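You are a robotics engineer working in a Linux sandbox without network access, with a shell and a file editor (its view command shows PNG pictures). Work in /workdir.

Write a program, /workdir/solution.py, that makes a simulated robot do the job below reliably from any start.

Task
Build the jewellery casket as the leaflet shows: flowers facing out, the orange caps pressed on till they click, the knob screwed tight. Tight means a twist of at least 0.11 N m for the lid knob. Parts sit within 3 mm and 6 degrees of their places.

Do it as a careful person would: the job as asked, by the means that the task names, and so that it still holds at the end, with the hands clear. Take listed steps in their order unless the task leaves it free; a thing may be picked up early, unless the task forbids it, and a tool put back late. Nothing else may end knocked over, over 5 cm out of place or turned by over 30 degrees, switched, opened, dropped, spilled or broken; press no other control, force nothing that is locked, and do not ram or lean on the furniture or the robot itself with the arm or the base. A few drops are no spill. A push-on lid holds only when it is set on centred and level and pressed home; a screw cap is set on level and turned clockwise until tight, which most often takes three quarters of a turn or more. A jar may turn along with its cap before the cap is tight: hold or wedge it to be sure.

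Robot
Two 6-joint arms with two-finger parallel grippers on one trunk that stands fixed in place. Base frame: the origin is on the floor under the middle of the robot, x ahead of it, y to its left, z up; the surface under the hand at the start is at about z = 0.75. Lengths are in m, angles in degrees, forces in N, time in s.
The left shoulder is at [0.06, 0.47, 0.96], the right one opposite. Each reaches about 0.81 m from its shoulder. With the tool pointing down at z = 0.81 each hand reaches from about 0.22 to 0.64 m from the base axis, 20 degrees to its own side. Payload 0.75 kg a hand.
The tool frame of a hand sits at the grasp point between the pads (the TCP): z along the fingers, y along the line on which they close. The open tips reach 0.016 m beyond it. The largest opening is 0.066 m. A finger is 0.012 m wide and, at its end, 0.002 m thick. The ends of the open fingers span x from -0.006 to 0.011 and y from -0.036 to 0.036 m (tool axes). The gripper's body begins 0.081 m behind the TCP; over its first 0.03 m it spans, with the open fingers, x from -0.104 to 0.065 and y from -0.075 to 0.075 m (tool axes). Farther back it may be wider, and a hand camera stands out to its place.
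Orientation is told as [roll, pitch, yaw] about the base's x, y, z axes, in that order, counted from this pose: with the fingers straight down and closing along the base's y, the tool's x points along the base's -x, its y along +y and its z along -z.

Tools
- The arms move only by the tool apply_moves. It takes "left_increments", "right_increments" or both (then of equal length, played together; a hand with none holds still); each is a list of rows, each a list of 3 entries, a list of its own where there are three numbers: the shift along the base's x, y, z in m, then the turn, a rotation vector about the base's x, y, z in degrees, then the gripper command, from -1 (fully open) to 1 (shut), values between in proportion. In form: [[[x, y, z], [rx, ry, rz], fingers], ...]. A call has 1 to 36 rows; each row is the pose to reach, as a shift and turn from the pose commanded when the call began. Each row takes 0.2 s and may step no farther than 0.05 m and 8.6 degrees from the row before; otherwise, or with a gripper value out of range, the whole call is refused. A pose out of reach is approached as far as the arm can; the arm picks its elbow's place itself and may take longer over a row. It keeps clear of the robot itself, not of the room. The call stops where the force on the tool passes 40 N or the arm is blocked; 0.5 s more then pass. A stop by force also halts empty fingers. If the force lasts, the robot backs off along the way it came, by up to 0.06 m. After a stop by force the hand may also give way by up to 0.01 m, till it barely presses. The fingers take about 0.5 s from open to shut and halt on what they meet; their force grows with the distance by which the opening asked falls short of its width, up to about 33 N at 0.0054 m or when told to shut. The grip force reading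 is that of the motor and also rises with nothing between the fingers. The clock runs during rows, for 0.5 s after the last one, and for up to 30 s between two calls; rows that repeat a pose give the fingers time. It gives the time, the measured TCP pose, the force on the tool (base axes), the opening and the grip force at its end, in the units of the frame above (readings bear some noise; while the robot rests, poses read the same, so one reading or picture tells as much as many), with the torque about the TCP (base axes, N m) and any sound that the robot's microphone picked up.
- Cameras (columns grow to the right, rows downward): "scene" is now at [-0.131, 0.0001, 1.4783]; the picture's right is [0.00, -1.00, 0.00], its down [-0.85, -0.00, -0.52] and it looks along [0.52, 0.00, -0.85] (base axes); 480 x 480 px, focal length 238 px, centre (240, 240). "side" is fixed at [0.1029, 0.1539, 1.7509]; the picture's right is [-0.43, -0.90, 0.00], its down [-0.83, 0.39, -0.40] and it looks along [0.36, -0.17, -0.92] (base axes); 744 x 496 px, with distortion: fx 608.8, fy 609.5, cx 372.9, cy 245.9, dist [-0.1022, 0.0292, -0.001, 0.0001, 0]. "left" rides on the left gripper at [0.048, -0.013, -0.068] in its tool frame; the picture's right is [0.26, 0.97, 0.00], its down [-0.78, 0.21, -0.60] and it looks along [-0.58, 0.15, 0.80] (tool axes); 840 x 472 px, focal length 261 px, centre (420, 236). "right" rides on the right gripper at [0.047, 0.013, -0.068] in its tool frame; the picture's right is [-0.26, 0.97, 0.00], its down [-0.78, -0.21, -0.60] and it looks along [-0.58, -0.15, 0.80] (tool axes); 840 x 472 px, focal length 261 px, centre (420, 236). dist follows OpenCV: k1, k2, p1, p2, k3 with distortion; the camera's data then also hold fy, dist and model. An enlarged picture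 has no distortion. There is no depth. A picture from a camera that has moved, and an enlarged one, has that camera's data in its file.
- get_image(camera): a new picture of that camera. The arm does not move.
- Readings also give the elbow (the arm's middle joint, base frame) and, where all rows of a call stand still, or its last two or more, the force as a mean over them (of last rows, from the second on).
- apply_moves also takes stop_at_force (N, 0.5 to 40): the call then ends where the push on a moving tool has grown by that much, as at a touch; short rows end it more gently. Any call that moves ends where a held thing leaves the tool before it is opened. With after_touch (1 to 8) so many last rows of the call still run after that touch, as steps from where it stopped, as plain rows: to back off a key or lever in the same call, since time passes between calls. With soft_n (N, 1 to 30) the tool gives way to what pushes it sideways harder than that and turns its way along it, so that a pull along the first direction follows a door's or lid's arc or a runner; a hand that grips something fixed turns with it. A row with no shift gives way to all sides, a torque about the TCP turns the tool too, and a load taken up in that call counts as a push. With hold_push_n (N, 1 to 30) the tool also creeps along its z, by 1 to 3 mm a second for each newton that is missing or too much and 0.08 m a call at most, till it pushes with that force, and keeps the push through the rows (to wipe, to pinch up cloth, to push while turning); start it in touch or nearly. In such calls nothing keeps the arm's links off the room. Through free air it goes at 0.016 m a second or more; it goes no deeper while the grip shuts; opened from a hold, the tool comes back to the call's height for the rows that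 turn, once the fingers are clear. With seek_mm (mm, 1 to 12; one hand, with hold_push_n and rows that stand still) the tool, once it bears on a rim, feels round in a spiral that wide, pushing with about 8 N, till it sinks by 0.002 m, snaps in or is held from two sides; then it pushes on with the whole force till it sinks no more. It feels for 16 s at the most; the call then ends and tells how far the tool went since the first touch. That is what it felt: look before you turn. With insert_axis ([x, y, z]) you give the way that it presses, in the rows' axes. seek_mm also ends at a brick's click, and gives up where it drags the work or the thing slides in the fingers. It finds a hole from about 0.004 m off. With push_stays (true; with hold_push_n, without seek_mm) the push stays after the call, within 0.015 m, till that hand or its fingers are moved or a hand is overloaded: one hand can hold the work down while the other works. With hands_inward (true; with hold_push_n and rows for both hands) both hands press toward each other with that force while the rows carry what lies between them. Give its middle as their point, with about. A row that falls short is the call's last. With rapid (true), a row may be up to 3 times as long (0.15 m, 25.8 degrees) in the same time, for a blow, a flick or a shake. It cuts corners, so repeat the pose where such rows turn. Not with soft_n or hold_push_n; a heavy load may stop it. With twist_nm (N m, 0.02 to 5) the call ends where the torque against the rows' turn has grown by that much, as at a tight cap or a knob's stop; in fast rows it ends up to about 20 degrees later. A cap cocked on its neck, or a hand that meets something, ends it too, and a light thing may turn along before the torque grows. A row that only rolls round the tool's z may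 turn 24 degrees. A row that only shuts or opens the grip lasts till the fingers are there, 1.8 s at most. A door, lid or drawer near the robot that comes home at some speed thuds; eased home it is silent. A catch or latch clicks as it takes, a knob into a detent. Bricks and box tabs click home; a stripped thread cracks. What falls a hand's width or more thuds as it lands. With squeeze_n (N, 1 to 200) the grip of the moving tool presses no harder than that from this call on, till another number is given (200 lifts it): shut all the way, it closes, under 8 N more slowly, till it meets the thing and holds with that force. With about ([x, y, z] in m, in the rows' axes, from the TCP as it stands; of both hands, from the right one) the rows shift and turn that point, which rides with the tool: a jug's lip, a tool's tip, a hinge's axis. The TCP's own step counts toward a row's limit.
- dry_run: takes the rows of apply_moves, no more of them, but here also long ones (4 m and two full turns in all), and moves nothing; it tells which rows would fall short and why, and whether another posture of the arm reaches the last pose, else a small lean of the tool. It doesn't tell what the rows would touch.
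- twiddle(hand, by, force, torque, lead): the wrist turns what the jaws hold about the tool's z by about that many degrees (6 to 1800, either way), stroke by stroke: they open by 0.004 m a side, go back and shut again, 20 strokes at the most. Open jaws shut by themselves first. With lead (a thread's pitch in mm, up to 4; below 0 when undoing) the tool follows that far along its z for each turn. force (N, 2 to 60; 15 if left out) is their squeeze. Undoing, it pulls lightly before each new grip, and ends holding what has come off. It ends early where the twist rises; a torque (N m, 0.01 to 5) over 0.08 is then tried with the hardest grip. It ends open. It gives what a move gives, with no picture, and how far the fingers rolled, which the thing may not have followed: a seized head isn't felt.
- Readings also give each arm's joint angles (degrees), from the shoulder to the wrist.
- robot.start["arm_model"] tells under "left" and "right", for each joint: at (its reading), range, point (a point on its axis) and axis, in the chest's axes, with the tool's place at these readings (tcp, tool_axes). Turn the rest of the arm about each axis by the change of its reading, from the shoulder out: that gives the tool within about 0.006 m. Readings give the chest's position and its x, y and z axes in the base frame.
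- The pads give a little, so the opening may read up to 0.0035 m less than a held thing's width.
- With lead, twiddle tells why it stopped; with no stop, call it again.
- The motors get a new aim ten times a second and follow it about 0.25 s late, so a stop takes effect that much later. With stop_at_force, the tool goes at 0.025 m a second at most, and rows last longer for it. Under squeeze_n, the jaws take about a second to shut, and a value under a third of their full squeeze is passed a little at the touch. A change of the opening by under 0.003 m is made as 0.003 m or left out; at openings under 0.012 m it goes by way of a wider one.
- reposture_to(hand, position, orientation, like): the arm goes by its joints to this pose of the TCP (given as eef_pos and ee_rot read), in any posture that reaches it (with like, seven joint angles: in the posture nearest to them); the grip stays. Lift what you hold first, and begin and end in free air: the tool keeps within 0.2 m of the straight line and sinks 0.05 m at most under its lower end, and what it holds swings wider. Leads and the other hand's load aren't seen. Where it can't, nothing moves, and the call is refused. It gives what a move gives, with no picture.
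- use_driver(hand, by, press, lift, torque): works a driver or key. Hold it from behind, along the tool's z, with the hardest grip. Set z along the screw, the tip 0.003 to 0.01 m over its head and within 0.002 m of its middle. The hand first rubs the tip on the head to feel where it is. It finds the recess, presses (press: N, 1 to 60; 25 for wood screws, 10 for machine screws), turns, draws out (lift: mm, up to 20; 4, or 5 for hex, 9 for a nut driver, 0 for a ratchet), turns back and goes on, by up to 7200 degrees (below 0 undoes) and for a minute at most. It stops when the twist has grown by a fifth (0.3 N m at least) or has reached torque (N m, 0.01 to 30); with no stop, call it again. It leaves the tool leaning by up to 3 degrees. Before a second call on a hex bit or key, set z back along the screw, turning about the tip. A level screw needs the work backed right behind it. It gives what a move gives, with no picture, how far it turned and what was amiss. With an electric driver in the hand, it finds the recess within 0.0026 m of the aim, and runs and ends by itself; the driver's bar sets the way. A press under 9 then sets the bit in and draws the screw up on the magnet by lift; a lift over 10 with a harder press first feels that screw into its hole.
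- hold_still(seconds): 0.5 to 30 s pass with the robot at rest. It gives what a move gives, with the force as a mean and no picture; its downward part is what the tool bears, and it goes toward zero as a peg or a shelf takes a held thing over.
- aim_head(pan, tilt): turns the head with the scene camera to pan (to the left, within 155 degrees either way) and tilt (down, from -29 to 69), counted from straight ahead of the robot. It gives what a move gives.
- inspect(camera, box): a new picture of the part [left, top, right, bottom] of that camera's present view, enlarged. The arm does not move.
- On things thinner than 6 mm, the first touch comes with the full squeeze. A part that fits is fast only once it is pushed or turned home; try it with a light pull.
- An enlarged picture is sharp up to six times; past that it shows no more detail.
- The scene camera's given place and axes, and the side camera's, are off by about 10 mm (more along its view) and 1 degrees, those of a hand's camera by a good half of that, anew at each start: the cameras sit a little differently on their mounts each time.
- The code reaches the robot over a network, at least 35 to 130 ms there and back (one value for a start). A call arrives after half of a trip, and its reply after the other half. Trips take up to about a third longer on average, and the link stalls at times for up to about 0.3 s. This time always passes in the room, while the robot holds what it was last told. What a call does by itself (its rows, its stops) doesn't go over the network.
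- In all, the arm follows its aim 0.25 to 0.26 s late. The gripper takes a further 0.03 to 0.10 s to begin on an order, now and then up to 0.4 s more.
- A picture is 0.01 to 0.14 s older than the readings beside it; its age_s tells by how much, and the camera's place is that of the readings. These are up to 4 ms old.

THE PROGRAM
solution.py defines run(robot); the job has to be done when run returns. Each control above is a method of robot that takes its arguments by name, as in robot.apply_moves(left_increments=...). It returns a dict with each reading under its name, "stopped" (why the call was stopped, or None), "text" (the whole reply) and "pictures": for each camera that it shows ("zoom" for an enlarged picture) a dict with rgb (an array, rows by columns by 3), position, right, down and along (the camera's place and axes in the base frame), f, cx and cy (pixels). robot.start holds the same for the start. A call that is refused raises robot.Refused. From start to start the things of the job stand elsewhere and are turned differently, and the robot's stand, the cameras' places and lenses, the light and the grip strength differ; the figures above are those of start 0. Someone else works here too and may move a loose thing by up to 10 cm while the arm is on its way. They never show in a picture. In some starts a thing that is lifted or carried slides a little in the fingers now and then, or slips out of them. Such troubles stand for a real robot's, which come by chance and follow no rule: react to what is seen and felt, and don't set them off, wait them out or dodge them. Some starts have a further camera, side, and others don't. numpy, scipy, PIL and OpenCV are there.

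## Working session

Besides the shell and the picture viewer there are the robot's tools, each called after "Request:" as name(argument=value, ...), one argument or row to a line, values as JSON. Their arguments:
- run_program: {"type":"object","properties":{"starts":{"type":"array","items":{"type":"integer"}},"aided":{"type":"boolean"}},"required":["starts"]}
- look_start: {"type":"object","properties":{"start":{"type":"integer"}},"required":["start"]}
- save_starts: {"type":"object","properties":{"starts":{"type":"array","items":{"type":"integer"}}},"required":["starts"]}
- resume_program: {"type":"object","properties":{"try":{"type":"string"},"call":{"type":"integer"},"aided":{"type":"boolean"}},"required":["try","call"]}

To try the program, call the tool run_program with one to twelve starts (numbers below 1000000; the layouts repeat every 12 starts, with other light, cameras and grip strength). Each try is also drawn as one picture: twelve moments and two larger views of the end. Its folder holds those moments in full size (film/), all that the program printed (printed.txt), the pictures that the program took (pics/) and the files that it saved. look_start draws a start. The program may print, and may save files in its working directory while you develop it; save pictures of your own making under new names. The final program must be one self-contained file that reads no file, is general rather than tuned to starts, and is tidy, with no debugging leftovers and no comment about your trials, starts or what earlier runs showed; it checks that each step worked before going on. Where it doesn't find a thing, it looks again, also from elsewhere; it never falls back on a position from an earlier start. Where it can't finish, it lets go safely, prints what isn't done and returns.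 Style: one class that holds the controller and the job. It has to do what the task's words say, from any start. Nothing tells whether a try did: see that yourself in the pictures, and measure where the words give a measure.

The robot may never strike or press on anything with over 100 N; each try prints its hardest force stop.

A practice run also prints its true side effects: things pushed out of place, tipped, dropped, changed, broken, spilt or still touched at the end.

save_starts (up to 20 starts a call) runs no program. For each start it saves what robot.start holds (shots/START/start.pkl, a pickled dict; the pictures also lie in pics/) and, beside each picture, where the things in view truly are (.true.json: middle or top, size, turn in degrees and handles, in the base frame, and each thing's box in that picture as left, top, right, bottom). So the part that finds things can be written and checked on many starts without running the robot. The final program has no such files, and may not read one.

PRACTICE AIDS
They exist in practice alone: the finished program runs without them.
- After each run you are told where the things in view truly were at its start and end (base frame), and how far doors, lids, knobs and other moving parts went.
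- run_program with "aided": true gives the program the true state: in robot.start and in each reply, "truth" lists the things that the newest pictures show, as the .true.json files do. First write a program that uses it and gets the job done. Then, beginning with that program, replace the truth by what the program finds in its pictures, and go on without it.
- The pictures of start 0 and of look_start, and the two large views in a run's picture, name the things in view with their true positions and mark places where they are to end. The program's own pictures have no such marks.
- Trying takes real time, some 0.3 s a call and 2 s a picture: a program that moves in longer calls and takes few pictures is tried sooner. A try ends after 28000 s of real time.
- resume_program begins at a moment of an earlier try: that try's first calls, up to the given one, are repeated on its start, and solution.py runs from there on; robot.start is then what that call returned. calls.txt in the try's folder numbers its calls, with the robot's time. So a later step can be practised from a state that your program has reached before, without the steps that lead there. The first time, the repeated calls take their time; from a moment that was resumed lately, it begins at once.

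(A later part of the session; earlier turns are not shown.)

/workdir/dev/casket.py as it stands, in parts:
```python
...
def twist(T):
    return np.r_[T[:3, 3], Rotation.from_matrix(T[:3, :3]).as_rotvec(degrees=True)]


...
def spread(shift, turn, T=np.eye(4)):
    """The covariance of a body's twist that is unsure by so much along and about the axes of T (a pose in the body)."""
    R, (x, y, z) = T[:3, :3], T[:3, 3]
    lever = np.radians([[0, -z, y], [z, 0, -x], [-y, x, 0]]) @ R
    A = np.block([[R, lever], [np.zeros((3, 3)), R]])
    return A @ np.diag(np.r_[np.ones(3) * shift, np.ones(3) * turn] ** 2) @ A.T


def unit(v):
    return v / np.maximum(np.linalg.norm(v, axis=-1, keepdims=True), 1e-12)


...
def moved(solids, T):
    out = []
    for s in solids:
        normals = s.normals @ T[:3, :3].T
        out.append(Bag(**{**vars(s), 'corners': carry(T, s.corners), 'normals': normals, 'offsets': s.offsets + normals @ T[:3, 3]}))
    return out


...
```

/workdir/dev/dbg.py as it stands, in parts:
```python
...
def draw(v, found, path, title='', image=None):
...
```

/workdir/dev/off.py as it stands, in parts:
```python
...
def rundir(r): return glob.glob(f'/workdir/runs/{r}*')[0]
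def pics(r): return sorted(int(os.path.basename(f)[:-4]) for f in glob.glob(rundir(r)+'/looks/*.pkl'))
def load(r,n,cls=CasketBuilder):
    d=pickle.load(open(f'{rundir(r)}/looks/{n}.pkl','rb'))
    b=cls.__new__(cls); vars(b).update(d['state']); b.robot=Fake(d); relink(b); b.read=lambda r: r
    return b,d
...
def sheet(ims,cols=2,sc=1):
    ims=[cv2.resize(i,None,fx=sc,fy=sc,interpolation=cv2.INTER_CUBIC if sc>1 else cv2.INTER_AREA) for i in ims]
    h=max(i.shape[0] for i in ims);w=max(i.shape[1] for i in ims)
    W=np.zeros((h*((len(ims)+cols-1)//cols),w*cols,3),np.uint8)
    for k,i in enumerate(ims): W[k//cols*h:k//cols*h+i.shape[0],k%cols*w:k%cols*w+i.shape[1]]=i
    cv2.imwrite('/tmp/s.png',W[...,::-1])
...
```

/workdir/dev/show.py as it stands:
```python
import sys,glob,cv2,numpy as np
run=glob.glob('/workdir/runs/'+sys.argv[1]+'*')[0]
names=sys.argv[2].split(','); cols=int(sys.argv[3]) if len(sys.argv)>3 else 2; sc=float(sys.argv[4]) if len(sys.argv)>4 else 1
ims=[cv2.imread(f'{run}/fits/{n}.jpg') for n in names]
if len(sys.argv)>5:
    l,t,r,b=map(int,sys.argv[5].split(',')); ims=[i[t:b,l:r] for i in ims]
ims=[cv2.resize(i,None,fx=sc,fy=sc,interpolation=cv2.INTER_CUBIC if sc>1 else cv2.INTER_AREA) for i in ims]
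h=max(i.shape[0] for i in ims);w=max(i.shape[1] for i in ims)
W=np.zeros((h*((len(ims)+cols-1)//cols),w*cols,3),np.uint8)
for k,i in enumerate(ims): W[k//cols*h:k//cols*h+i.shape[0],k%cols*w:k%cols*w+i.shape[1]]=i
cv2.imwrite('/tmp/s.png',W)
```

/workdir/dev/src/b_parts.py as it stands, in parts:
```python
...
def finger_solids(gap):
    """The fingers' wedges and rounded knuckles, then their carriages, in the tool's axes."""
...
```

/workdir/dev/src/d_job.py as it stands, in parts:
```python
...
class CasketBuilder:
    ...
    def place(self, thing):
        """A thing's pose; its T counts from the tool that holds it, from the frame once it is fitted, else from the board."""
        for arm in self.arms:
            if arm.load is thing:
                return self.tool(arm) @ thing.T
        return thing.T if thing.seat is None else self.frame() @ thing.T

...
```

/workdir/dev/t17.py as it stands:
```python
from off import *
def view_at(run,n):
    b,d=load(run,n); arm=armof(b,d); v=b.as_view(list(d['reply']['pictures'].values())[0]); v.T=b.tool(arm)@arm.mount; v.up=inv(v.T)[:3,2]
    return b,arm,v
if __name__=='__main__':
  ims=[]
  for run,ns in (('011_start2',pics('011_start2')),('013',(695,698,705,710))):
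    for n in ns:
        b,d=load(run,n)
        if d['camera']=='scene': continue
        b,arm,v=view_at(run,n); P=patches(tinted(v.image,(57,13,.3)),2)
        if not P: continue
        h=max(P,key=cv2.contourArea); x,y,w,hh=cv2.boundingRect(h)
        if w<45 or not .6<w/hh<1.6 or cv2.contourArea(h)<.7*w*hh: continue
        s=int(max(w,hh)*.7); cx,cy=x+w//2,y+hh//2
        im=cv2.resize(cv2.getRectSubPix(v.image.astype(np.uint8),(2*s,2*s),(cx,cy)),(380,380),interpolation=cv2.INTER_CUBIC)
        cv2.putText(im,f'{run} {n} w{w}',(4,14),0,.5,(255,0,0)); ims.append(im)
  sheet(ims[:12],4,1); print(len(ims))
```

```bash
cd /workdir/dev; grep -v "fit[0-9]\|> turn\|< turn\|> settle\|enlarge\|check_load" ../runs/018_start5/log.txt | cut -c1-200 | awk '/> (stroke|set_on)/{s=1} /< stroke/{s=0} {if (s || $0 !~ /NOTE M/) print}' | sed 's/miss \[\([^]]*\)\] \[[^]]*\] dq \[.* \([^ ][^ ]*\) *\] F/miss [\1] dq5 \2 F/' | sed -n 1,200p
```

```text
 706    0.0  CHECKPOINT 706
 706    0.0  > set_on left T[ 0.  0. 69.  0.  0.  0.]
 707  974.6   play 15 at [-0.28  1.1  95.18] miss [-0.05  0.04  0.18] dq5 0.25 F [-0.  1.  2.] gap 23.9
 707  974.6   NOTE M [-0.05 -0.05  0.03] F [-0.5  1.2  1.5] g 33.00  None
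 709  975.7    look left True site [432.99 101.9  759.92   0.58] frame [-0.5   0.47  0.17] off [ 1.13 -0.29 -0.06 -2.18  2.35  2.56]
 711  977.8   play 4 at [ 0.5   1.59 82.73] miss [ 0.68  0.63 -0.27] dq5 -0.48 F [ 1. -0.  3.] gap 23.9
 711  977.8   NOTE M [0.09 0.16 0.  ] F [ 0.8 -0.3  2.8] g 33.40  None
 713  978.8    look left True site [432.99 101.9  759.92   0.58] frame [-0.49  0.47  0.16] off [ 1.14 -0.31 -0.06 -2.28  2.38  2.62]
 714  978.8   > line_up left T[-0.17  0.92 77.    0.    0.    0.16] [[0. 0. 0.]] 1.50 0.70
 715  980.5    play 2 at [-0.05  1.91 78.92] miss [ 0.12  1.   -0.19] dq5 -0.25 F [ 0. -2.  2.] gap 23.9
 715  980.5    NOTE M [ 0.13  0.07 -0.02] F [ 0.  -1.5  2. ] g 33.00  None
 716  981.5    play 2 at [-0.1   2.28 78.  ] miss [ 0.06  1.37 -0.5 ] dq5 -0.3 F [ 1. -1. -1.] gap 23.9
 716  981.5    NOTE M [-0.08 -0.06  0.  ] F [ 1.3 -0.6 -0.7] g 32.90  None
 717  982.5    play 2 at [-0.74  0.4  79.35] miss [-0.57 -0.52  0.85] dq5 0.46 F [-2.  2. -2.] gap 23.9
 717  982.5    NOTE M [-0.04 -0.12  0.  ] F [-2.3  2.4 -1.9] g 33.20  None
 718  983.8   play 4 at [ 0.95 -0.29 76.17] miss [ 1.12 -1.21  4.17] dq5 0.36 F [-1.  1.  7.] gap 23.9
 718  983.8   NOTE M [0.16 0.17 0.  ] F [-0.7  0.7  7.3] g 32.90  None
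 719  987.0    play 13 at [-0.21 -1.72 77.58] miss [-0.04 -2.63  5.58] dq5 -0.29 F [-7.  6.  5.] gap 23.9
 719  987.0    NOTE M [-0.07 -0.06  0.08] F [-7.2  5.9  5. ] g 33.00  None
 719  987.0   > sway left T[ -0.17   0.92  72.5    0.     0.   -89.84] {T=T[ -0.17   0.92  69.     0.     0.   -89.84] point=[0. 0. 0.] ways=[[1. 0. 0.],[0. 1. 0.]] pivot=None} 0.40
 720  989.8    play 11 at [ 0.27 -2.14 77.51] miss [ 0.43 -3.05  5.01] dq5 0.16 F [-1.  1.  8.] gap 23.9
 720  989.8    NOTE M [ 0.12  0.14 -0.04] F [-1.3  0.9  7.6] g 33.70  None
 720  989.8   > sway left T[ -0.17   0.92  72.5    0.     0.   -89.84] {T=T[ -0.17   0.92  69.     0.     0.   -89.84] point=[0. 0. 0.] ways=[[1. 0. 0.],[0. 1. 0.]] pivot=None} 0.70
 721  992.6    play 11 at [-0.59 -1.89 76.78] miss [-0.42 -2.81  4.28] dq5 -0.1 F [-2.  1.  6.] gap 23.9
 721  992.6    NOTE M [-0.12 -0.11  0.06] F [-2.   1.   5.9] g 33.50  None
 722  998.5   play 27 at [ 0.3   1.04 84.4 ] miss [0.47 0.12 1.4 ] dq5 0.07 F [ 5. -3. -2.] gap 23.9
 722  998.5   NOTE M [-0.11 -0.07  0.06] F [ 4.8 -3.2 -2.4] g 33.10  None
 724  999.6    look left True site [432.99 101.89 759.92   0.58] frame [-0.51  0.47  0.17] off [ 1.16 -0.28 -0.08 -2.32  2.37  2.64]
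 725  999.6   > line_up left T[ 0.31  0.43 77.    0.    0.    0.17] [[0. 0. 0.]] 1.50 0.70
 726 1001.6    play 3 at [ 1.05  0.09 81.8 ] miss [ 0.74 -0.34  1.78] dq5 -0.33 F [ 5. -5. -1.] gap 23.9
 726 1001.6    NOTE M [ 0.14  0.09 -0.02] F [ 4.8 -5.1 -1. ] g 33.10  None
 727 1002.6    play 2 at [ 0.8   0.68 78.17] miss [ 0.48  0.24 -0.48] dq5 0.66 F [-2.  0.  1.] gap 23.9
 727 1002.6    NOTE M [-0.03 -0.06  0.  ] F [-1.5  0.2  0.8] g 32.80  None
 728 1004.2   play 4 at [ 1.32  0.51 75.23] miss [1.   0.08 3.23] dq5 0.19 F [-1.  2.  7.] gap 23.9
 728 1004.2   NOTE M [ 0.15  0.17 -0.05] F [-1.1  1.9  7. ] g 32.90  None
 729 1007.5    play 13 at [ 0.98 -0.02 73.94] miss [ 0.67 -0.45  1.94] dq5 -0.05 F [-8.  6.  2.] gap 23.9
 729 1007.5    NOTE M [-0.17 -0.01  0.07] F [-8.2  6.2  1.8] g 33.30  None
 729 1007.5  > release left T[ 0.  0. 69.  0.  0.  0.]
 731 1010.4   play 6 at [  1.62  -0.01 141.06] miss [-0.34 -0.08  0.22] dq5 0.25 F [-1.  0. -3.] gap 38.7
 731 1010.4   NOTE M [-0.13 -0.11  0.07] F [-0.7  0.5 -3. ] g 0.00  None
 731 1010.4  > seated left knob
 733 1011.5   look left True site [433.03 101.85 759.94   0.58] frame [-0.38  0.36  0.17] off [ 1.17 -0.33 -0.   -1.81  2.38  1.88]
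 733 1011.5  < seated False
 733 1011.5  CHECKPOINT 733
 733 1011.5  > tighten knob
 735 1022.4   play 47 at [  1.29  -2.03 130.32] miss [ 0.83 -0.27  1.71] dq5 -0.01 F [-6.  9. -1.] gap 47.7
 735 1022.4   NOTE M [-0.1   0.   -0.05] F [-5.8  9.  -1.4] g 0.10  None
 737 1023.5   look left False site [433.03 101.82 759.89   0.58] frame [-0.37  0.34  0.15] off [ 1.03 -0.46 -0.06 -2.01  1.84  2.16]
 738 1026.0    play 7 at [ 0.25 -6.49 98.71] miss [ 0.47  0.55 -0.07] dq5 0.23 F [-0.  0.  2.] gap 47.7
 738 1026.0    NOTE M [0.08 0.11 0.04] F [-0.4  0.3  1.5] g 0.00  None
 739 1027.8   > stroke left T[ 0.8  -3.2  71.99  0.    0.    0.15] T[ -1.03  -3.84  24.29 -93.91 122.39  25.16] 240
 740 1031.2     play 7 at [-2.06 -4.99 98.21] miss [0.68 0.02 1.92] dq5 -0.05 F [ 4. -7. -1.] gap 24.2
 740 1031.2     NOTE M [0.08 0.05 0.11] F [ 3.5 -6.9 -1.1] g 33.30  None
 741 1033.1     play 7 at [-1.46 -1.57 98.61] miss [1.46 0.21 2.33] dq5 -0.03 F [ 4. -5. -1.] gap 24.2
 741 1033.1     NOTE M [ 0.13 -0.02  0.1 ] F [ 4.4 -5.1 -0.6] g 33.20  None
 742 1035.1     play 7 at [ 1.24  1.44 98.48] miss [1.88 0.92 2.2 ] dq5 0.33 F [-6.  6.  3.] gap 24.2
 742 1035.1     NOTE M [ 0.05 -0.15  0.1 ] F [-5.7  6.   3.2] g 32.70  None
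 743 1037.1     play 7 at [ 4.71  0.8  98.55] miss [2.11 0.44 2.27] dq5 -0.06 F [-6.  4.  2.] gap 24.2
 743 1037.1     NOTE M [-0.06 -0.18  0.09] F [-5.8  4.2  1.7] g 32.90  None
 744 1039.0     play 7 at [ 5.44 -2.28 98.33] miss [ 0.8  -0.12  2.04] dq5 0.1 F [-9.  7.  1.] gap 24.2
 744 1039.0     NOTE M [-0.19 -0.11  0.07] F [-8.9  7.4  1.3] g 33.00  None
 744 1039.0   < stroke [240,-0.05]
 745 1039.0   NOTE [{'centre': [0.436, 0.098, 0.823], 'yaw': -90.0, 'tilt': 0}, {'centre': [0.436, 0.098, 0.842], 'yaw': -138.0, 'tilt': 0}]
 747 1047.5    play 31 at [-0.35 -6.7  98.63] miss [-0.12  0.34 -0.15] dq5 0.19 F [-8.  9. -1.] gap 47.1
 749 1048.5   look left False site [433.03 101.82 759.9    0.58] frame [-0.37  0.33  0.15] off [ 1.01 -0.44 -0.06 -2.01  1.78  2.14]
 750 1049.9    play 2 at [ 0.92 -8.35 96.75] miss [ 0.36 -0.07 -0.06] dq5 0.02 F [-7. 11. -1.] gap 47.1
 751 1051.1   > stroke left T[ 1.59 -4.43 70.02  0.    0.    0.15] T[ -1.03  -3.84  24.29 -93.91 122.39  25.16] 240
 752 1054.5     play 7 at [-1.9  -5.89 97.11] miss [0.06 0.35 2.8 ] dq5 0.12 F [ 2. -5.  0.] gap 24.2
 752 1054.5     NOTE M [0.19 0.01 0.13] F [ 1.9 -5.1  0.3] g 33.50  None
 753 1056.5     play 7 at [-1.45 -1.99 97.69] miss [0.68 1.02 3.37] dq5 -0.48 F [ 1. -3. -0.] gap 24.2
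 753 1056.5     NOTE M [0.16 0.05 0.13] F [ 1.1 -2.6 -0.2] g 32.50  None
 754 1058.5     play 7 at [ 1.84  1.01 97.47] miss [1.69 1.72 3.15] dq5 0.32 F [-7.  8.  5.] gap 24.2
 754 1058.5     NOTE M [-0.01 -0.15  0.07] F [-6.9  7.5  5.3] g 33.10  None
 755 1060.4     play 7 at [ 5.72  0.26 97.36] miss [2.34 1.13 3.05] dq5 0.05 F [-6.  5.  4.] gap 24.2
 755 1060.4     NOTE M [-0.11 -0.15  0.09] F [-5.6  4.8  4.4] g 33.00  None
 756 1062.4     play 7 at [ 6.02 -2.79 97.06] miss [0.59 0.6  2.75] dq5 0.2 F [-9.  7.  2.] gap 24.2
 756 1062.4     NOTE M [-0.14 -0.1   0.09] F [-9.1  7.3  1.9] g 33.00  None
 756 1062.4   < stroke [240,-0.00]
 757 1062.4   NOTE [{'centre': [0.437, 0.098, 0.823], 'yaw': -90.0, 'tilt': 0}, {'centre': [0.437, 0.098, 0.841], 'yaw': -16.0, 'tilt': 0}]
 759 1070.8    play 31 at [ 0.92 -7.82 96.33] miss [ 0.35  0.45 -0.49] dq5 -0.01 F [-7. 11.  1.] gap 47.1
 761 1071.9   look left False site [433.03 101.82 759.9    0.58] frame [-0.37  0.33  0.15] off [ 1.   -0.45 -0.06 -2.    1.86  2.09]
 762 1073.3    play 2 at [ 1.45 -8.73 96.09] miss [ 0.12 -0.72  0.18] dq5 0.1 F [-7. 11. -1.] gap 47.1
 763 1075.0   > stroke left T[ 2.35 -4.17 69.12  0.    0.    0.15] T[ -1.03  -3.84  24.29 -93.91 122.39  25.16] 240
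 764 1077.6     play 7 at [-2.08 -5.91 96.  ] miss [-0.89  0.07  2.6 ] dq5 0.16 F [ 2. -6.  0.] gap 24.8
 764 1077.6     NOTE M [0.18 0.11 0.13] F [ 1.8 -6.2  0.3] g 33.10  None
 765 1079.5     play 7 at [-1.68 -1.97 96.09] miss [-0.32  0.78  2.68] dq5 -0.02 F [-1. -1.  3.] gap 24.8
 765 1079.5     NOTE M [0.31 0.07 0.09] F [-1.  -0.9  3.1] g 33.00  None
 766 1081.5     play 7 at [ 1.69  1.11 96.14] miss [0.78 1.57 2.73] dq5 0.24 F [-8.  7.  5.] gap 24.8
 766 1081.5     NOTE M [ 0.09 -0.23  0.03] F [-7.5  6.9  5. ] g 33.20  None
 767 1083.5     play 7 at [ 5.46  0.4  96.29] miss [1.31 1.01 2.88] dq5 -0.15 F [-6.  6.  4.] gap 24.8
 767 1083.5     NOTE M [-0.12 -0.21  0.13] F [-6.3  6.   3.7] g 33.20  None
 768 1085.5     play 7 at [ 7.22 -2.84 95.99] miss [1.03 0.29 2.58] dq5 0.18 F [-8.  8.  1.] gap 24.8
 768 1085.5     NOTE M [-0.2  -0.08  0.09] F [-8.5  7.5  0.6] g 33.20  None
 768 1085.5   < stroke [240,-0.03]
 769 1085.5   NOTE [{'centre': [0.438, 0.098, 0.823], 'yaw': -90.0, 'tilt': 0}, {'centre': [0.438, 0.098, 0.841], 'yaw': 103.0, 'tilt': 0}]
 771 1093.8    play 31 at [ 1.04 -7.66 96.15] miss [-0.3   0.35  0.24] dq5 -0.2 F [-7. 10. -0.] gap 46.8
 773 1094.9   look left False site [433.03 101.81 759.9    0.58] frame [-0.37  0.33  0.15] off [ 0.99 -0.44 -0.06 -2.    1.78  2.1 ]
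 774 1096.3    play 2 at [ 0.95 -8.35 95.26] miss [-0.34  0.31 -0.16] dq5 0.09 F [-8. 10.  0.] gap 46.8
 775 1097.4   > stroke left T[ 2.31 -4.81 68.63  0.    0.    0.15] T[ -1.03  -3.84  24.29 -93.91 122.39  25.16] 240
 776 1100.8     play 7 at [-1.73 -6.2  94.84] miss [-0.5   0.43  1.91] dq5 -0.19 F [ 3. -7.  0.] gap 24.2
 776 1100.8     NOTE M [0.16 0.1  0.18] F [ 3.1 -6.6  0.3] g 33.40  None
 777 1102.8     play 7 at [-1.19 -2.21 95.13] miss [0.21 1.19 2.2 ] dq5 -0.42 F [ 0. -3. -0.] gap 24.2
 777 1102.8     NOTE M [0.22 0.02 0.07] F [ 0.4 -3.3 -0.4] g 33.10  None
 778 1104.7     play 7 at [ 2.08  0.26 94.84] miss [1.21 1.36 1.91] dq5 0.28 F [-8.  6.  4.] gap 24.2
 778 1104.7     NOTE M [ 0.05 -0.18  0.04] F [-8.4  6.3  4. ] g 32.80  None
 779 1106.7     play 7 at [ 5.47  0.05 95.14] miss [1.37 1.31 2.21] dq5 0.04 F [-7.  6.  4.] gap 24.2
 779 1106.7     NOTE M [-0.15 -0.07  0.12] F [-7.3  5.5  3.6] g 32.90  None
 780 1108.8     play 7 at [ 7.18 -3.06 94.68] miss [1.03 0.72 1.75] dq5 0.22 F [-8.  7.  2.] gap 24.2
 780 1108.8     NOTE M [-0.13 -0.16  0.08] F [-8.4  6.7  2.2] g 33.60  None
 780 1108.8   < stroke [240,-0.02]
 781 1108.8   NOTE [{'centre': [0.438, 0.098, 0.822], 'yaw': -90.0, 'tilt': 0}, {'centre': [0.438, 0.098, 0.84], 'yaw': -136.0, 'tilt': 0}]
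 783 1117.2    play 31 at [ 1.45 -8.13 94.63] miss [ 0.16  0.53 -0.79] dq5 -0.1 F [-7. 10.  0.] gap 47.1
 785 1118.2   look left False site [433.04 101.81 759.9    0.58] frame [-0.37  0.33  0.15] off [ 0.97 -0.43 -0.05 -2.    1.81  2.1 ]
 786 1119.6    play 2 at [ 1.42 -8.56 94.17] miss [ 0.32  0.31 -0.56] dq5 -0.08 F [-7.  9.  1.] gap 47.1
 787 1120.8   > stroke left T[ 2.12 -5.02 67.94  0.    0.    0.15] T[ -1.03  -3.84  24.29 -93.91 122.39  25.16] 240
 788 1124.2     play 7 at [-2.11 -6.21 94.11] miss [-0.69  0.62  1.87] dq5 -0.27 F [ 2. -6. -0.] gap 24.2
 788 1124.2     NOTE M [0.16 0.1  0.16] F [ 2.1 -6.2 -0.3] g 33.10  None
 789 1126.2     play 7 at [-1.59 -2.24 94.56] miss [0.01 1.36 2.32] dq5 -0.71 F [ 1. -2.  0.] gap 24.2
 789 1126.2     NOTE M [0.22 0.03 0.11] F [ 1.1 -2.5  0.2] g 33.20  None
 790 1128.2     play 7 at [ 1.9   0.34 94.32] miss [1.22 1.65 2.09] dq5 0.74 F [-7.  7.  5.] gap 24.2
 790 1128.2     NOTE M [ 0.08 -0.21  0.05] F [-7.   7.2  5.1] g 33.00  None
 791 1130.2     play 7 at [ 5.39 -0.01 94.61] miss [1.48 1.46 2.38] dq5 0.37 F [-7.  6.  3.] gap 24.2
 791 1130.2     NOTE M [-0.1  -0.17  0.1 ] F [-6.6  6.   3. ] g 32.60  None
 792 1132.2     play 7 at [ 6.53 -2.87 94.19] miss [0.57 1.11 1.96] dq5 -0.55 F [-6.  5.  3.] gap 24.2
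 792 1132.2     NOTE M [-0.03 -0.01  0.23] F [-5.8  5.2  3.4] g 33.00  None
 792 1132.2   < stroke [240,0.21]
 793 1132.2   NOTE [{'centre': [0.438, 0.098, 0.823], 'yaw': -91.0, 'tilt': 0}, {'centre': [0.438, 0.098, 0.839], 'yaw': -13.0, 'tilt': 0}]
 793 1132.2   CHECKPOINT 793
 794 1133.2    play 2 at [ 6.54 -2.96 94.1 ] miss [0.55 1.15 1.86] dq5 -0.41 F [-12.   9.   2.] gap 24.2
 795 1134.2    play 2 at [ 6.55 -3.14 93.89] miss [0.53 1.1  1.65] dq5 -0.27 F [ 3. -2.  8.] gap 24.2
 796 1135.1    play 2 at [ 6.58 -3.26 94.16] miss [0.53 1.12 1.93] dq5 -0.31 F [-11.   9.   2.] gap 24.2
 797 1136.1    play 2 at [ 6.9  -3.44 94.14] miss [0.83 1.08 1.91] dq5 -0.46 F [-6.  7.  3.] gap 24.2
 798 1136.1   NOTE [{'centre': [0.437, 0.099, 0.823], 'yaw': -91.0, 'tilt': 0}, {'centre': [0.437, 0.099, 0.839], 'yaw': -17.0, 'tilt': 0}]
 799 1137.5    play 4 at [ -8.51   0.92 114.44] miss [ 0.57 -5.89 24.29] dq5 0.57 F [-10.   6.   4.] gap 24.8
 800 1137.5   NOTE [{'centre': [0.43, 0.103, 0.844], 'yaw': -95.0, 'tilt': 20}, {'centre': [0.424, 0.105, 0.86], 'yaw': -19.0, 'tilt': 20}]
 802 1140.5   play 6 at [-11.68   6.28 151.48] miss [ 1.76 -1.31  0.55] dq5 0.4 F [ 2. -2. -4.] gap 46.8
 802 1140.5  < tighten left
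 802 1140.5  > seated left knob
 804 1141.6   look left False site [433.06 101.76 759.89   0.58] frame [-0.37  0.33  0.15] off [ 1.05 -0.32  0.03 -1.6   2.13  2.  ]
 804 1141.6  < seated True
 804 1141.6  CHECKPOINT 804
```

```bash
cd /workdir/dev; grep "< turn\|^ 79[4-9].*NOTE M" ../runs/018_start5/log.txt | cut -c1-140 | tr '\n' ';' | sed 's/  */ /g'; python3 show.py 018 733_1,733_3,749_1,749_2,749_3,804_3 2 0.75
```

```text
 719 987.0 < turn [90,0.05]; 729 1007.5 < turn [90,0.01]; 740 1031.2 < turn [48,0.06]; 741 1033.1 < turn [96,0.03]; 742 1035.1 < turn [144,0.01]; 743 1037.1 < turn [192,-0.02]; 744 1039.0 < turn [240,-0.05]; 747 1047.5 < turn [0,-0.05]; 752 1054.5 < turn [48,0.03]; 753 1056.5 < turn [96,0.05]; 754 1058.5 < turn [144,-0.01]; 755 1060.4 < turn [192,-0.02]; 756 1062.4 < turn [240,-0.00]; 759 1070.8 < turn [0,0.03]; 764 1077.6 < turn [48,0.01]; 765 1079.5 < turn [96,-0.06]; 766 1081.5 < turn [144,-0.11]; 767 1083.5 < turn [192,-0.01]; 768 1085.5 < turn [240,-0.03]; 771 1093.8 < turn [0,-0.03]; 776 1100.8 < turn [48,0.07]; 777 1102.8 < turn [96,-0.05]; 778 1104.7 < turn [144,-0.07]; 779 1106.7 < turn [192,0.05]; 780 1108.8 < turn [240,-0.02]; 783 1117.2 < turn [0,-0.06]; 788 1124.2 < turn [48,0.05]; 789 1126.2 < turn [96,-0.00]; 790 1128.2 < turn [144,-0.08]; 791 1130.2 < turn [192,-0.01]; 792 1132.2 < turn [240,0.21]; 794 1133.2 NOTE M [-0.08 -0.08 0.24] F [-11.8 9.3 1.8] g 32.90 None; 794 1133.2 < turn [242,0.18]; 795 1134.2 NOTE M [-0.01 0.17 0.19] F [ 3.2 -1.9 7.6] g 33.20 None; 795 1134.2 < turn [244,0.20]; 796 1135.1 NOTE M [-0.09 -0.11 0.3 ] F [-10.9 8.6 1.8] g 33.60 None; 796 1135.1 < turn [246,0.24]; 797 1136.1 NOTE M [-0.12 -0.08 0.37] F [-6.4 6.6 2.8] g 32.80 None; 797 1136.1 < turn [248,0.29]; 799 1137.5 NOTE M [-0.28 -0.05 0.14] F [-10.2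 5.7 3.8] g 32.70 None; 799 1137.5 < turn [272,0.00];
```

View /tmp/s.png

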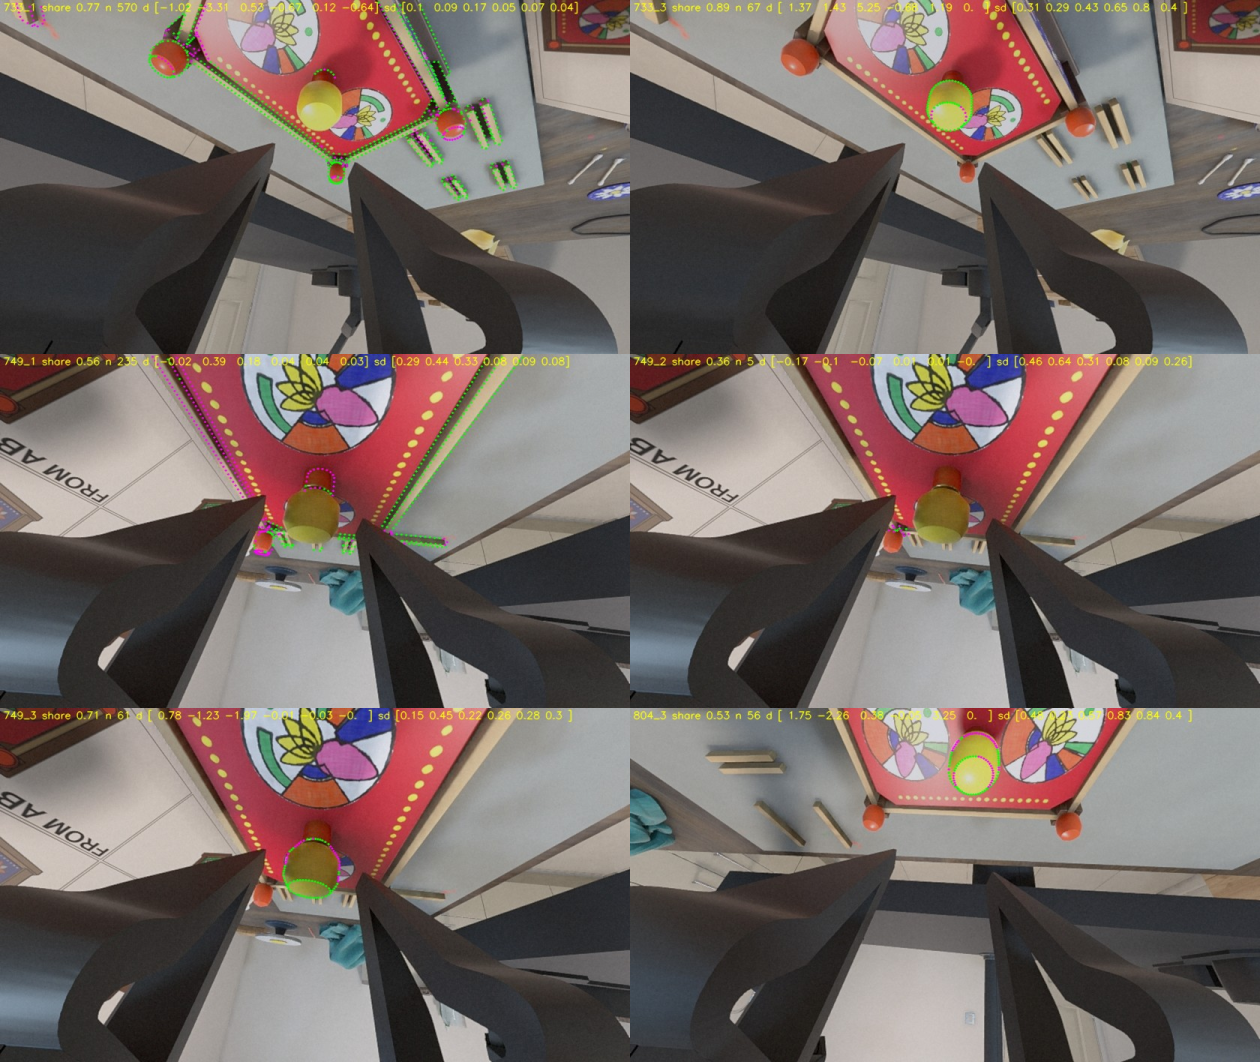

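```bash
cd /workdir/dev; grep "fit[0-9]" ../runs/018_start5/log.txt | sed -n 1,14p | cut -c1-170; cat show.py; python3 show.py 018 709_3,710_1,713_3,714_1 2 0.75
```

```text
 709  975.7    fit1 share 0.75 n 447 d [ 0.51 -0.24 -0.27 -0.04 -0.12 -0.01] sd [0.09 0.1  0.13 0.08 0.08 0.05]
 709  975.7    fit2 share 0.65 n 52 d [-0.   -0.03  0.01 -0.01 -0.02  0.01] sd [0.09 0.1  0.1  0.08 0.08 0.07]
 709  975.7    fit3 share 0.88 n 214 d [ 0.01 -0.1   0.11 -0.12  0.18 -0.13] sd [0.08 0.08 0.1  0.14 0.26 0.14]
 710  975.7    fit1 share 0.57 n 148 d [-0.09  0.18  0.04  0.33  0.14  0.03] sd [0.36 0.39 0.26 0.51 0.55 1.47]
 713  978.8    fit1 share 0.74 n 463 d [ 0.14  0.17 -0.26  0.05 -0.03  0.  ] sd [0.08 0.09 0.1  0.07 0.07 0.05]
 713  978.8    fit2 share 0.63 n 61 d [ 0.03 -0.01 -0.    0.01 -0.01  0.  ] sd [0.09 0.1  0.09 0.07 0.07 0.07]
 713  978.8    fit3 share 0.88 n 218 d [ 0.   -0.04 -0.03 -0.01 -0.02 -0.02] sd [0.08 0.08 0.09 0.14 0.25 0.14]
 714  978.8    fit1 share 0.57 n 148 d [ 0.02 -0.03  0.03 -0.09 -0.08 -0.03] sd [0.44 0.5  0.31 0.58 0.59 1.48]
 724  999.6    fit1 share 0.74 n 452 d [-0.1   0.03  0.14  0.02 -0.02 -0.03] sd [0.08 0.09 0.1  0.07 0.06 0.05]
 724  999.6    fit2 share 0.60 n 56 d [-0.02  0.02  0.04 -0.   -0.02 -0.01] sd [0.09 0.1  0.09 0.07 0.06 0.07]
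 724  999.6    fit3 share 0.89 n 220 d [ 0.51 -0.5   0.09 -0.05 -0.    0.05] sd [0.08 0.08 0.09 0.14 0.26 0.15]
 725  999.6    fit1 share 0.58 n 146 d [-0.18  0.37  0.12  2.54  1.53 -0.09] sd [0.43 0.46 0.27 0.57 0.6  1.48]
 733 1011.5   fit1 share 0.77 n 570 d [-1.02 -3.31  0.53 -0.67  0.12 -0.64] sd [0.1  0.09 0.17 0.05 0.07 0.04]
 733 1011.5   fit2 share 0.65 n 60 d [ 0.13 -0.12  0.07 -0.    0.01 -0.  ] sd [0.11 0.12 0.14 0.06 0.07 0.08]
import sys,glob,cv2,numpy as np
run=glob.glob('/workdir/runs/'+sys.argv[1]+'*')[0]
names=sys.argv[2].split(','); cols=int(sys.argv[3]) if len(sys.argv)>3 else 2; sc=float(sys.argv[4]) if len(sys.argv)>4 else 1
ims=[cv2.imread(f'{run}/fits/{n}.jpg') for n in names]
if len(sys.argv)>5:
    l,t,r,b=map(int,sys.argv[5].split(',')); ims=[i[t:b,l:r] for i in ims]
ims=[cv2.resize(i,None,fx=sc,fy=sc,interpolation=cv2.INTER_CUBIC if sc>1 else cv2.INTER_AREA) for i in ims]
h=max(i.shape[0] for i in ims);w=max(i.shape[1] for i in ims)
W=np.zeros((h*((len(ims)+cols-1)//cols),w*cols,3),np.uint8)
for k,i in enumerate(ims): W[k//cols*h:k//cols*h+i.shape[0],k%cols*w:k%cols*w+i.shape[1]]=i
cv2.imwrite('/tmp/s.png',W)
```

View /tmp/s.png

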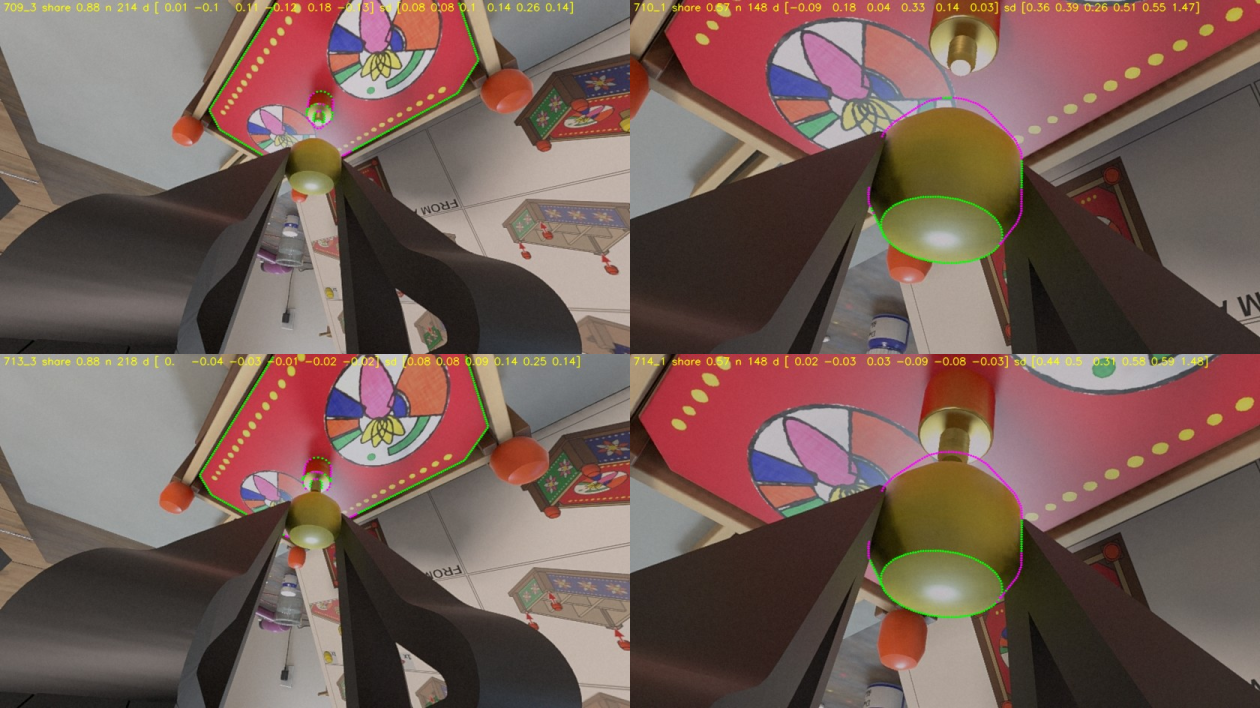

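```bash
cd /workdir/dev; ls; cat raw.py; python3 - <<'EOF'
from off import *
for r in ('013','015','014','018','017','011'):
    try:
        out=[]
        for n in pics(r):
            d=pickle.load(open(f'{rundir(r)}/looks/{n}.pkl','rb'))
            if d['region'] is not None and d['camera']!='scene':
                st=d['state']; out.append((n,d['camera'][0],[a.load.kind.name for a in st['arms'] if a.load]))
        print(r,out)
    except Exception as e: print(r,e)
EOF
ls ../runs/011*/ | head -30
```

```text
__pycache__
build.py
casket.py
dbg.py
fing.py
fing2.py
geo.py
gfit.py
jdata.py
jfit.py
jfit2.py
jk.py
kin0.py
lib0.py
ll.py
off.py
raw.py
sheet.py
show.py
sl.py
src
sysid.py
sysid2.py
sysid3.py
t1.py
t10.py
t11.py
t12.py
t13.py
t14.py
t15.py
t16.py
t17.py
t18.py
t19.py
t2.py
t20.py
t21.py
t3.py
t4.py
t5.py
t6.py
t7.py
t8.py
t9.py
vis.py
import sys,glob,cv2,pickle,numpy as np
from casket import Bag
# raw.py run:n,run:n cols scale [crop]
ims=[]
for it in sys.argv[1].split(','):
    r,n=it.split(':'); d=pickle.load(open(glob.glob(f'/workdir/runs/{r}*')[0]+f'/looks/{n}.pkl','rb'))
    ims.append(list(d['reply']['pictures'].values())[0]['rgb'][...,::-1])
cols=int(sys.argv[2]); sc=float(sys.argv[3])
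if len(sys.argv)>4:
    l,t,r,b=map(int,sys.argv[4].split(',')); ims=[i[t:b,l:r] for i in ims]
ims=[cv2.resize(i,None,fx=sc,fy=sc,interpolation=cv2.INTER_CUBIC if sc>1 else cv2.INTER_AREA) for i in ims]
h=max(i.shape[0] for i in ims);w=max(i.shape[1] for i in ims)
W=np.zeros((h*((len(ims)+cols-1)//cols),w*cols,3),np.uint8)
for k,i in enumerate(ims): W[k//cols*h:k//cols*h+i.shape[0],k%cols*w:k%cols*w+i.shape[1]]=i
cv2.imwrite('/tmp/s.png',W)
013 [(582, 'l', ['cap']), (586, 'l', ['cap']), (608, 'r', []), (622, 'r', ['cap']), (626, 'r', ['cap']), (635, 'r', ['cap']), (695, 'l', []), (710, 'l', ['knob']), (714, 'l', ['knob'])]
015 [(710, 'l', ['knob']), (714, 'l', ['knob'])]
014 [(710, 'l', ['knob']), (714, 'l', ['knob']), (724, 'l', ['knob']), (738, 'l', ['knob'])]
018 [(710, 'l', ['knob']), (714, 'l', ['knob']), (725, 'l', ['knob'])]
017 [(710, 'l', ['knob']), (714, 'l', ['knob']), (722, 'l', ['knob'])]
011 [(21, 'r', []), (28, 'l', []), (29, 'l', []), (35, 'l', []), (36, 'l', []), (42, 'l', []), (43, 'l', []), (50, 'r', []), (56, 'r', [])]
../runs/011_start2/:
calls.pkl
calls.txt
casket_used.py
cp
film
film.png
fits
log.txt
looks
pics
printed.txt
solution.py

../runs/011_start9/:
calls.pkl
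calls.txt
casket_used.py
cp
film
film.png
fits
log.txt
looks
pics
printed.txt
solution.py
```

```bash
cd /workdir/dev; cat t18.py t19.py | head -70; python3 - <<'EOF'
from off import *
for r in ('011_start2','011_start9'):
    print(r,[(n) for n in pics(r) if pickle.load(open(f'{rundir(r)}/looks/{n}.pkl','rb'))['region'] is not None])
EOF
python3 raw.py 013:695,018:710,011_start2:50,011_start2:56 2 0.75
```

```text
from t17 import *
from scipy.optimize import least_squares
ring=np.array([(np.cos(a),np.sin(a),0) for a in np.arange(96)*np.pi/48])
def contour(mask):
    m=cv2.morphologyEx(mask.astype(np.uint8),cv2.MORPH_CLOSE,np.ones((5,5))); c=max(cv2.findContours(m,cv2.RETR_EXTERNAL,cv2.CHAIN_APPROX_NONE)[0],key=cv2.contourArea)
    return c[::3,0].astype(float)
def dist(uv,pts):
    h=cv2.convexHull(uv.astype(np.float32),returnPoints=False)[:,0]; P=uv[h]; e=unit(np.roll(P,-1,0)-P); n=e[:,::-1]*[1,-1]; n*=np.sign(((P-P.mean(0))*n).sum(1))[:,None]
    return (pts@n.T-(P*n).sum(1)).max(1)+.5
b,arm,v=view_at('013',695)
im=v.image; sil=contour((im[...,1]-im[...,2]>25)&(im[...,0]>im[...,2]+30))
top=contour((im[...,1]>243)&(im[...,0]>240))
for N in (2,3,5):
    def prof(p): return np.c_[p[3:5+N],np.r_[0,p[5+N:],22]]
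    def res(p):
        pr=prof(p); pts=[project(v,carry(inv(v.T),ring*r+[p[0],p[1],z+p[2]])) for r,z in pr]
        return np.r_[dist(np.vstack(pts),sil),dist(pts[-1],top),(p[2]+1)*2,(pr[:,0].max()-13)*20,(pr[0,0]-8.8)*1]
    z=np.linspace(0,22,N+2); p=np.r_[-88,-188,0,8.8,[13]*N,9.7,z[1:-1]]
    r=least_squares(res,p,loss='soft_l1',diff_step=1e-3); print(N,r.x[:3],prof(r.x).round(2).tolist(),np.abs(r.fun).mean())
    o=im.astype(np.uint8).copy()
from t17 import *
from scipy.optimize import minimize
import casket
def cases(name,items):
    out=[]; kind=KINDS[name]
    for run,n in items:
        b,arm,v=view_at(run,n); h=max(patches(tinted(v.image,(kind.tint[0],kind.tint[1],.3)),2),key=cv2.contourArea)
        c=b.ground(v,h,kind.height/2).mean(0); out.append((run,n,v,pose((c[0],c[1],c[2]-kind.height/2))))
    return out
def score(prof,name,C,show=False):
    S=[lathe(prof,ORANGE if name=='cap' else YELLOW,.03,40)]; tot=0; ims=[]
    for k,(run,n,v,T) in enumerate(C):
        f=casket.fit(v,S,inv(v.T)@T,spread((.6,.6,.1),(.3,.3,.01)) if not show else spread((2,2,.1),(.3,.3,.01)),[],np.random.default_rng(0),4)
        r=(f.marks.offset-f.marks.shift)*f.marks.points[:,2]/v.f; tot+=np.minimum(np.abs(r),.5).mean()
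        if show:
            P=v.T@f.T; print(run,n,twist(P),f.share); C[k]=(run,n,v,pose((*P[:2,3],T[2,3]))); u=project(v,f.T[:3,3]).astype(int); ims.append(draw(v,f,None)[:,max(u[0]-236,0):max(u[0]-236,0)+472])
    return ims if show else tot/len(C)
z=[n for n in pics('011_start2') if load('011_start2',n)[1]['region'] is not None and load('011_start2',n)[1]['camera']!='scene']; print(z)
out=[]
for name,items,R,H,p0 in (('knob',[('013',695),('013',698)],13,22,[8.8,6.5,16.5,9.7,12.75]),('cap',[('011_start2',z[-2]),('011_start2',z[-1]),('012_start5',477),('013',608)],8,18,[5.85,5,13,5.9,7.8])):
    C=cases(name,items); P=lambda p:[(p[0],0),(p[4],p[1]),(p[4],p[2]),(p[3],H)]
    for _ in range(2): score(P(p0),name,C,True)
    r=minimize(lambda p:score(P(p),name,C),p0,method='Nelder-Mead',options=dict(initial_simplex=np.array(p0)+np.vstack([np.zeros(5),np.diag([.3,.6,.6,.1,.1])]),maxfev=160))
    print(name,r.x,r.fun,'old',score([(np.hypot(*c[:2]),c[2]) for c in KINDS[name].solids[0].corners[::24]],name,C)); out+=score(P(r.x),name,C,True)
sheet(out,3,1)
011_start2 [5, 21, 28, 29, 35, 36, 42, 43, 50, 56]
011_start9 [5, 22, 28, 35, 36, 42, 43, 49, 50, 57, 63, 69, 75]
```

View /tmp/s.png

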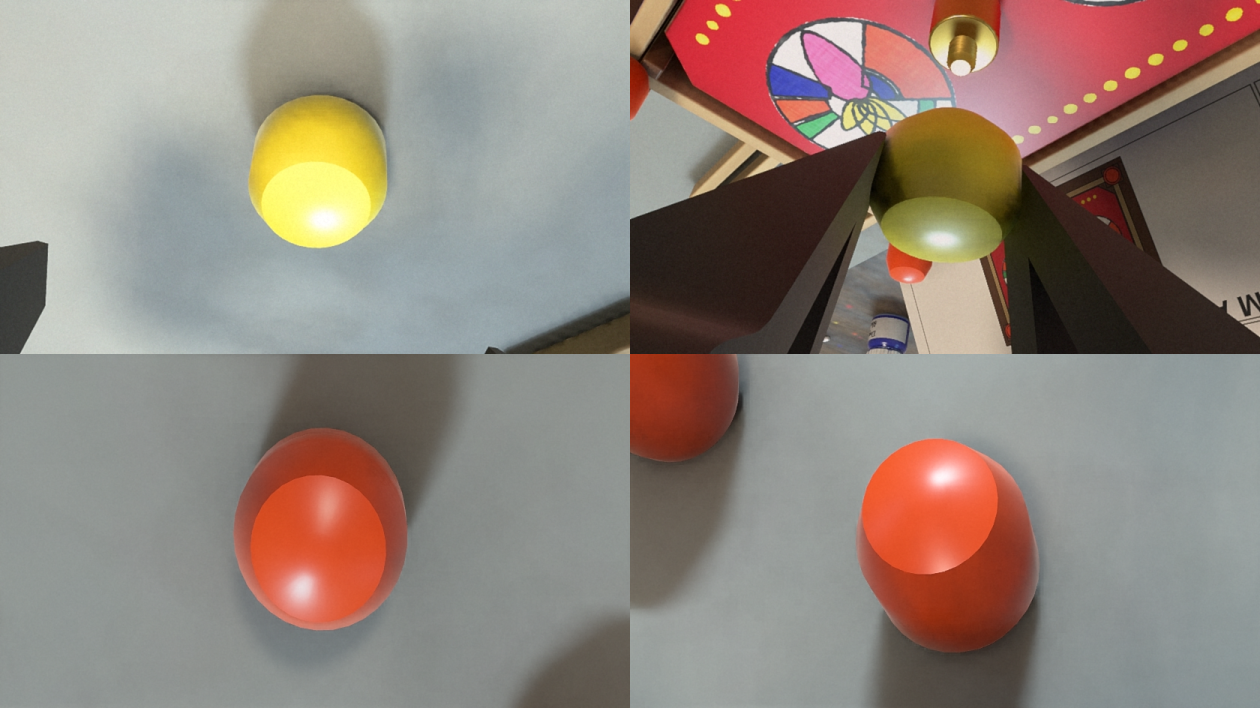

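```bash
cd /workdir/dev; cat t17.py; cat > t22.py <<'EOF'
from t17 import *
from scipy.optimize import least_squares
ring=np.array([(np.cos(a),np.sin(a),0) for a in np.arange(96)*np.pi/48])
def dist(uv,pts):
    h=cv2.convexHull(uv.astype(np.float32),returnPoints=False)[:,0]; P=uv[h]; e=unit(np.roll(P,-1,0)-P); n=e[:,::-1]*[1,-1]; n*=np.sign(((P-P.mean(0))*n).sum(1))[:,None]
    return (pts@n.T-(P*n).sum(1)).max(1)
b,arm,v=view_at('018',710)
knob=arm.load; T=inv(v.T)@b.place(knob); print('in tool',twist(knob.T),'cam',twist(T))
ims=[]
for sp in ((1,2.5),(3,3),(5,5)):
    f=b.fit(v,knob.kind.solids,T,spread(*sp),moved(finger_solids(arm.gap),inv(arm.mount)),0.9,4,3); print(f.share,twist(inv(T)@f.T)); ims.append(draw(v,f,None)[100:400,270:570])
sheet(ims,3,1.4)
EOF
python3 t22.py
```

```text
from off import *
def view_at(run,n):
    b,d=load(run,n); arm=armof(b,d); v=b.as_view(list(d['reply']['pictures'].values())[0]); v.T=b.tool(arm)@arm.mount; v.up=inv(v.T)[:3,2]
    return b,arm,v
if __name__=='__main__':
  ims=[]
  for run,ns in (('011_start2',pics('011_start2')),('013',(695,698,705,710))):
    for n in ns:
        b,d=load(run,n)
        if d['camera']=='scene': continue
        b,arm,v=view_at(run,n); P=patches(tinted(v.image,(57,13,.3)),2)
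        if not P: continue
        h=max(P,key=cv2.contourArea); x,y,w,hh=cv2.boundingRect(h)
        if w<45 or not .6<w/hh<1.6 or cv2.contourArea(h)<.7*w*hh: continue
        s=int(max(w,hh)*.7); cx,cy=x+w//2,y+hh//2
        im=cv2.resize(cv2.getRectSubPix(v.image.astype(np.uint8),(2*s,2*s),(cx,cy)),(380,380),interpolation=cv2.INTER_CUBIC)
        cv2.putText(im,f'{run} {n} w{w}',(4,14),0,.5,(255,0,0)); ims.append(im)
  sheet(ims[:12],4,1); print(len(ims))
in tool [   8.18   -0.36   22.55  -81.08 -140.65   14.02] cam [   0.31  -14.91   97.28 -115.63  -49.8   -19.72]
0.6230769230769231 [ 0.25 -0.26 -0.24  0.07 -0.02  0.04]
0.5687022900763359 [ 0.59 -0.65 -0.52 -0.17 -0.12 -0.11]
0.6038461538461538 [ 0.6  -0.55 -0.45 -0.08 -0.28  0.32]
```

View /tmp/s.png

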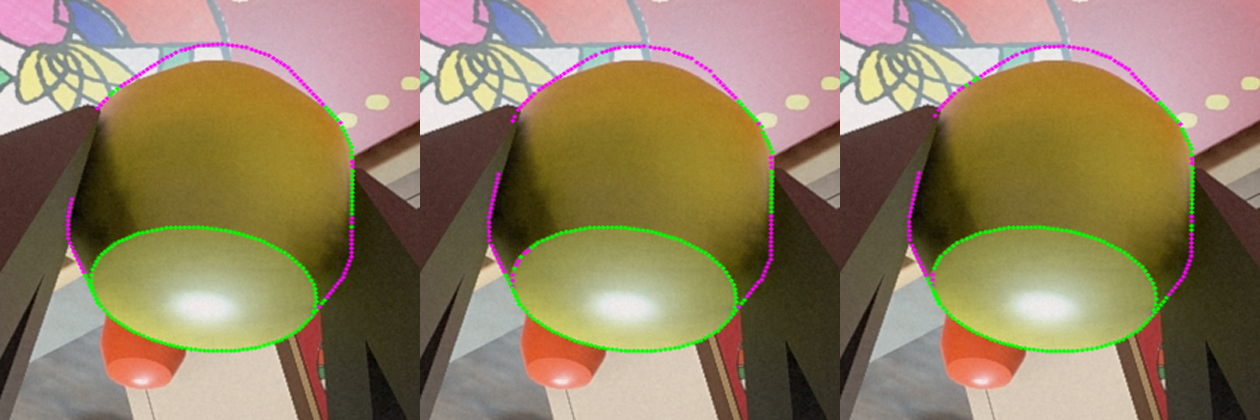

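```bash
cd /workdir/dev; python3 t17.py
```

```text
3
```

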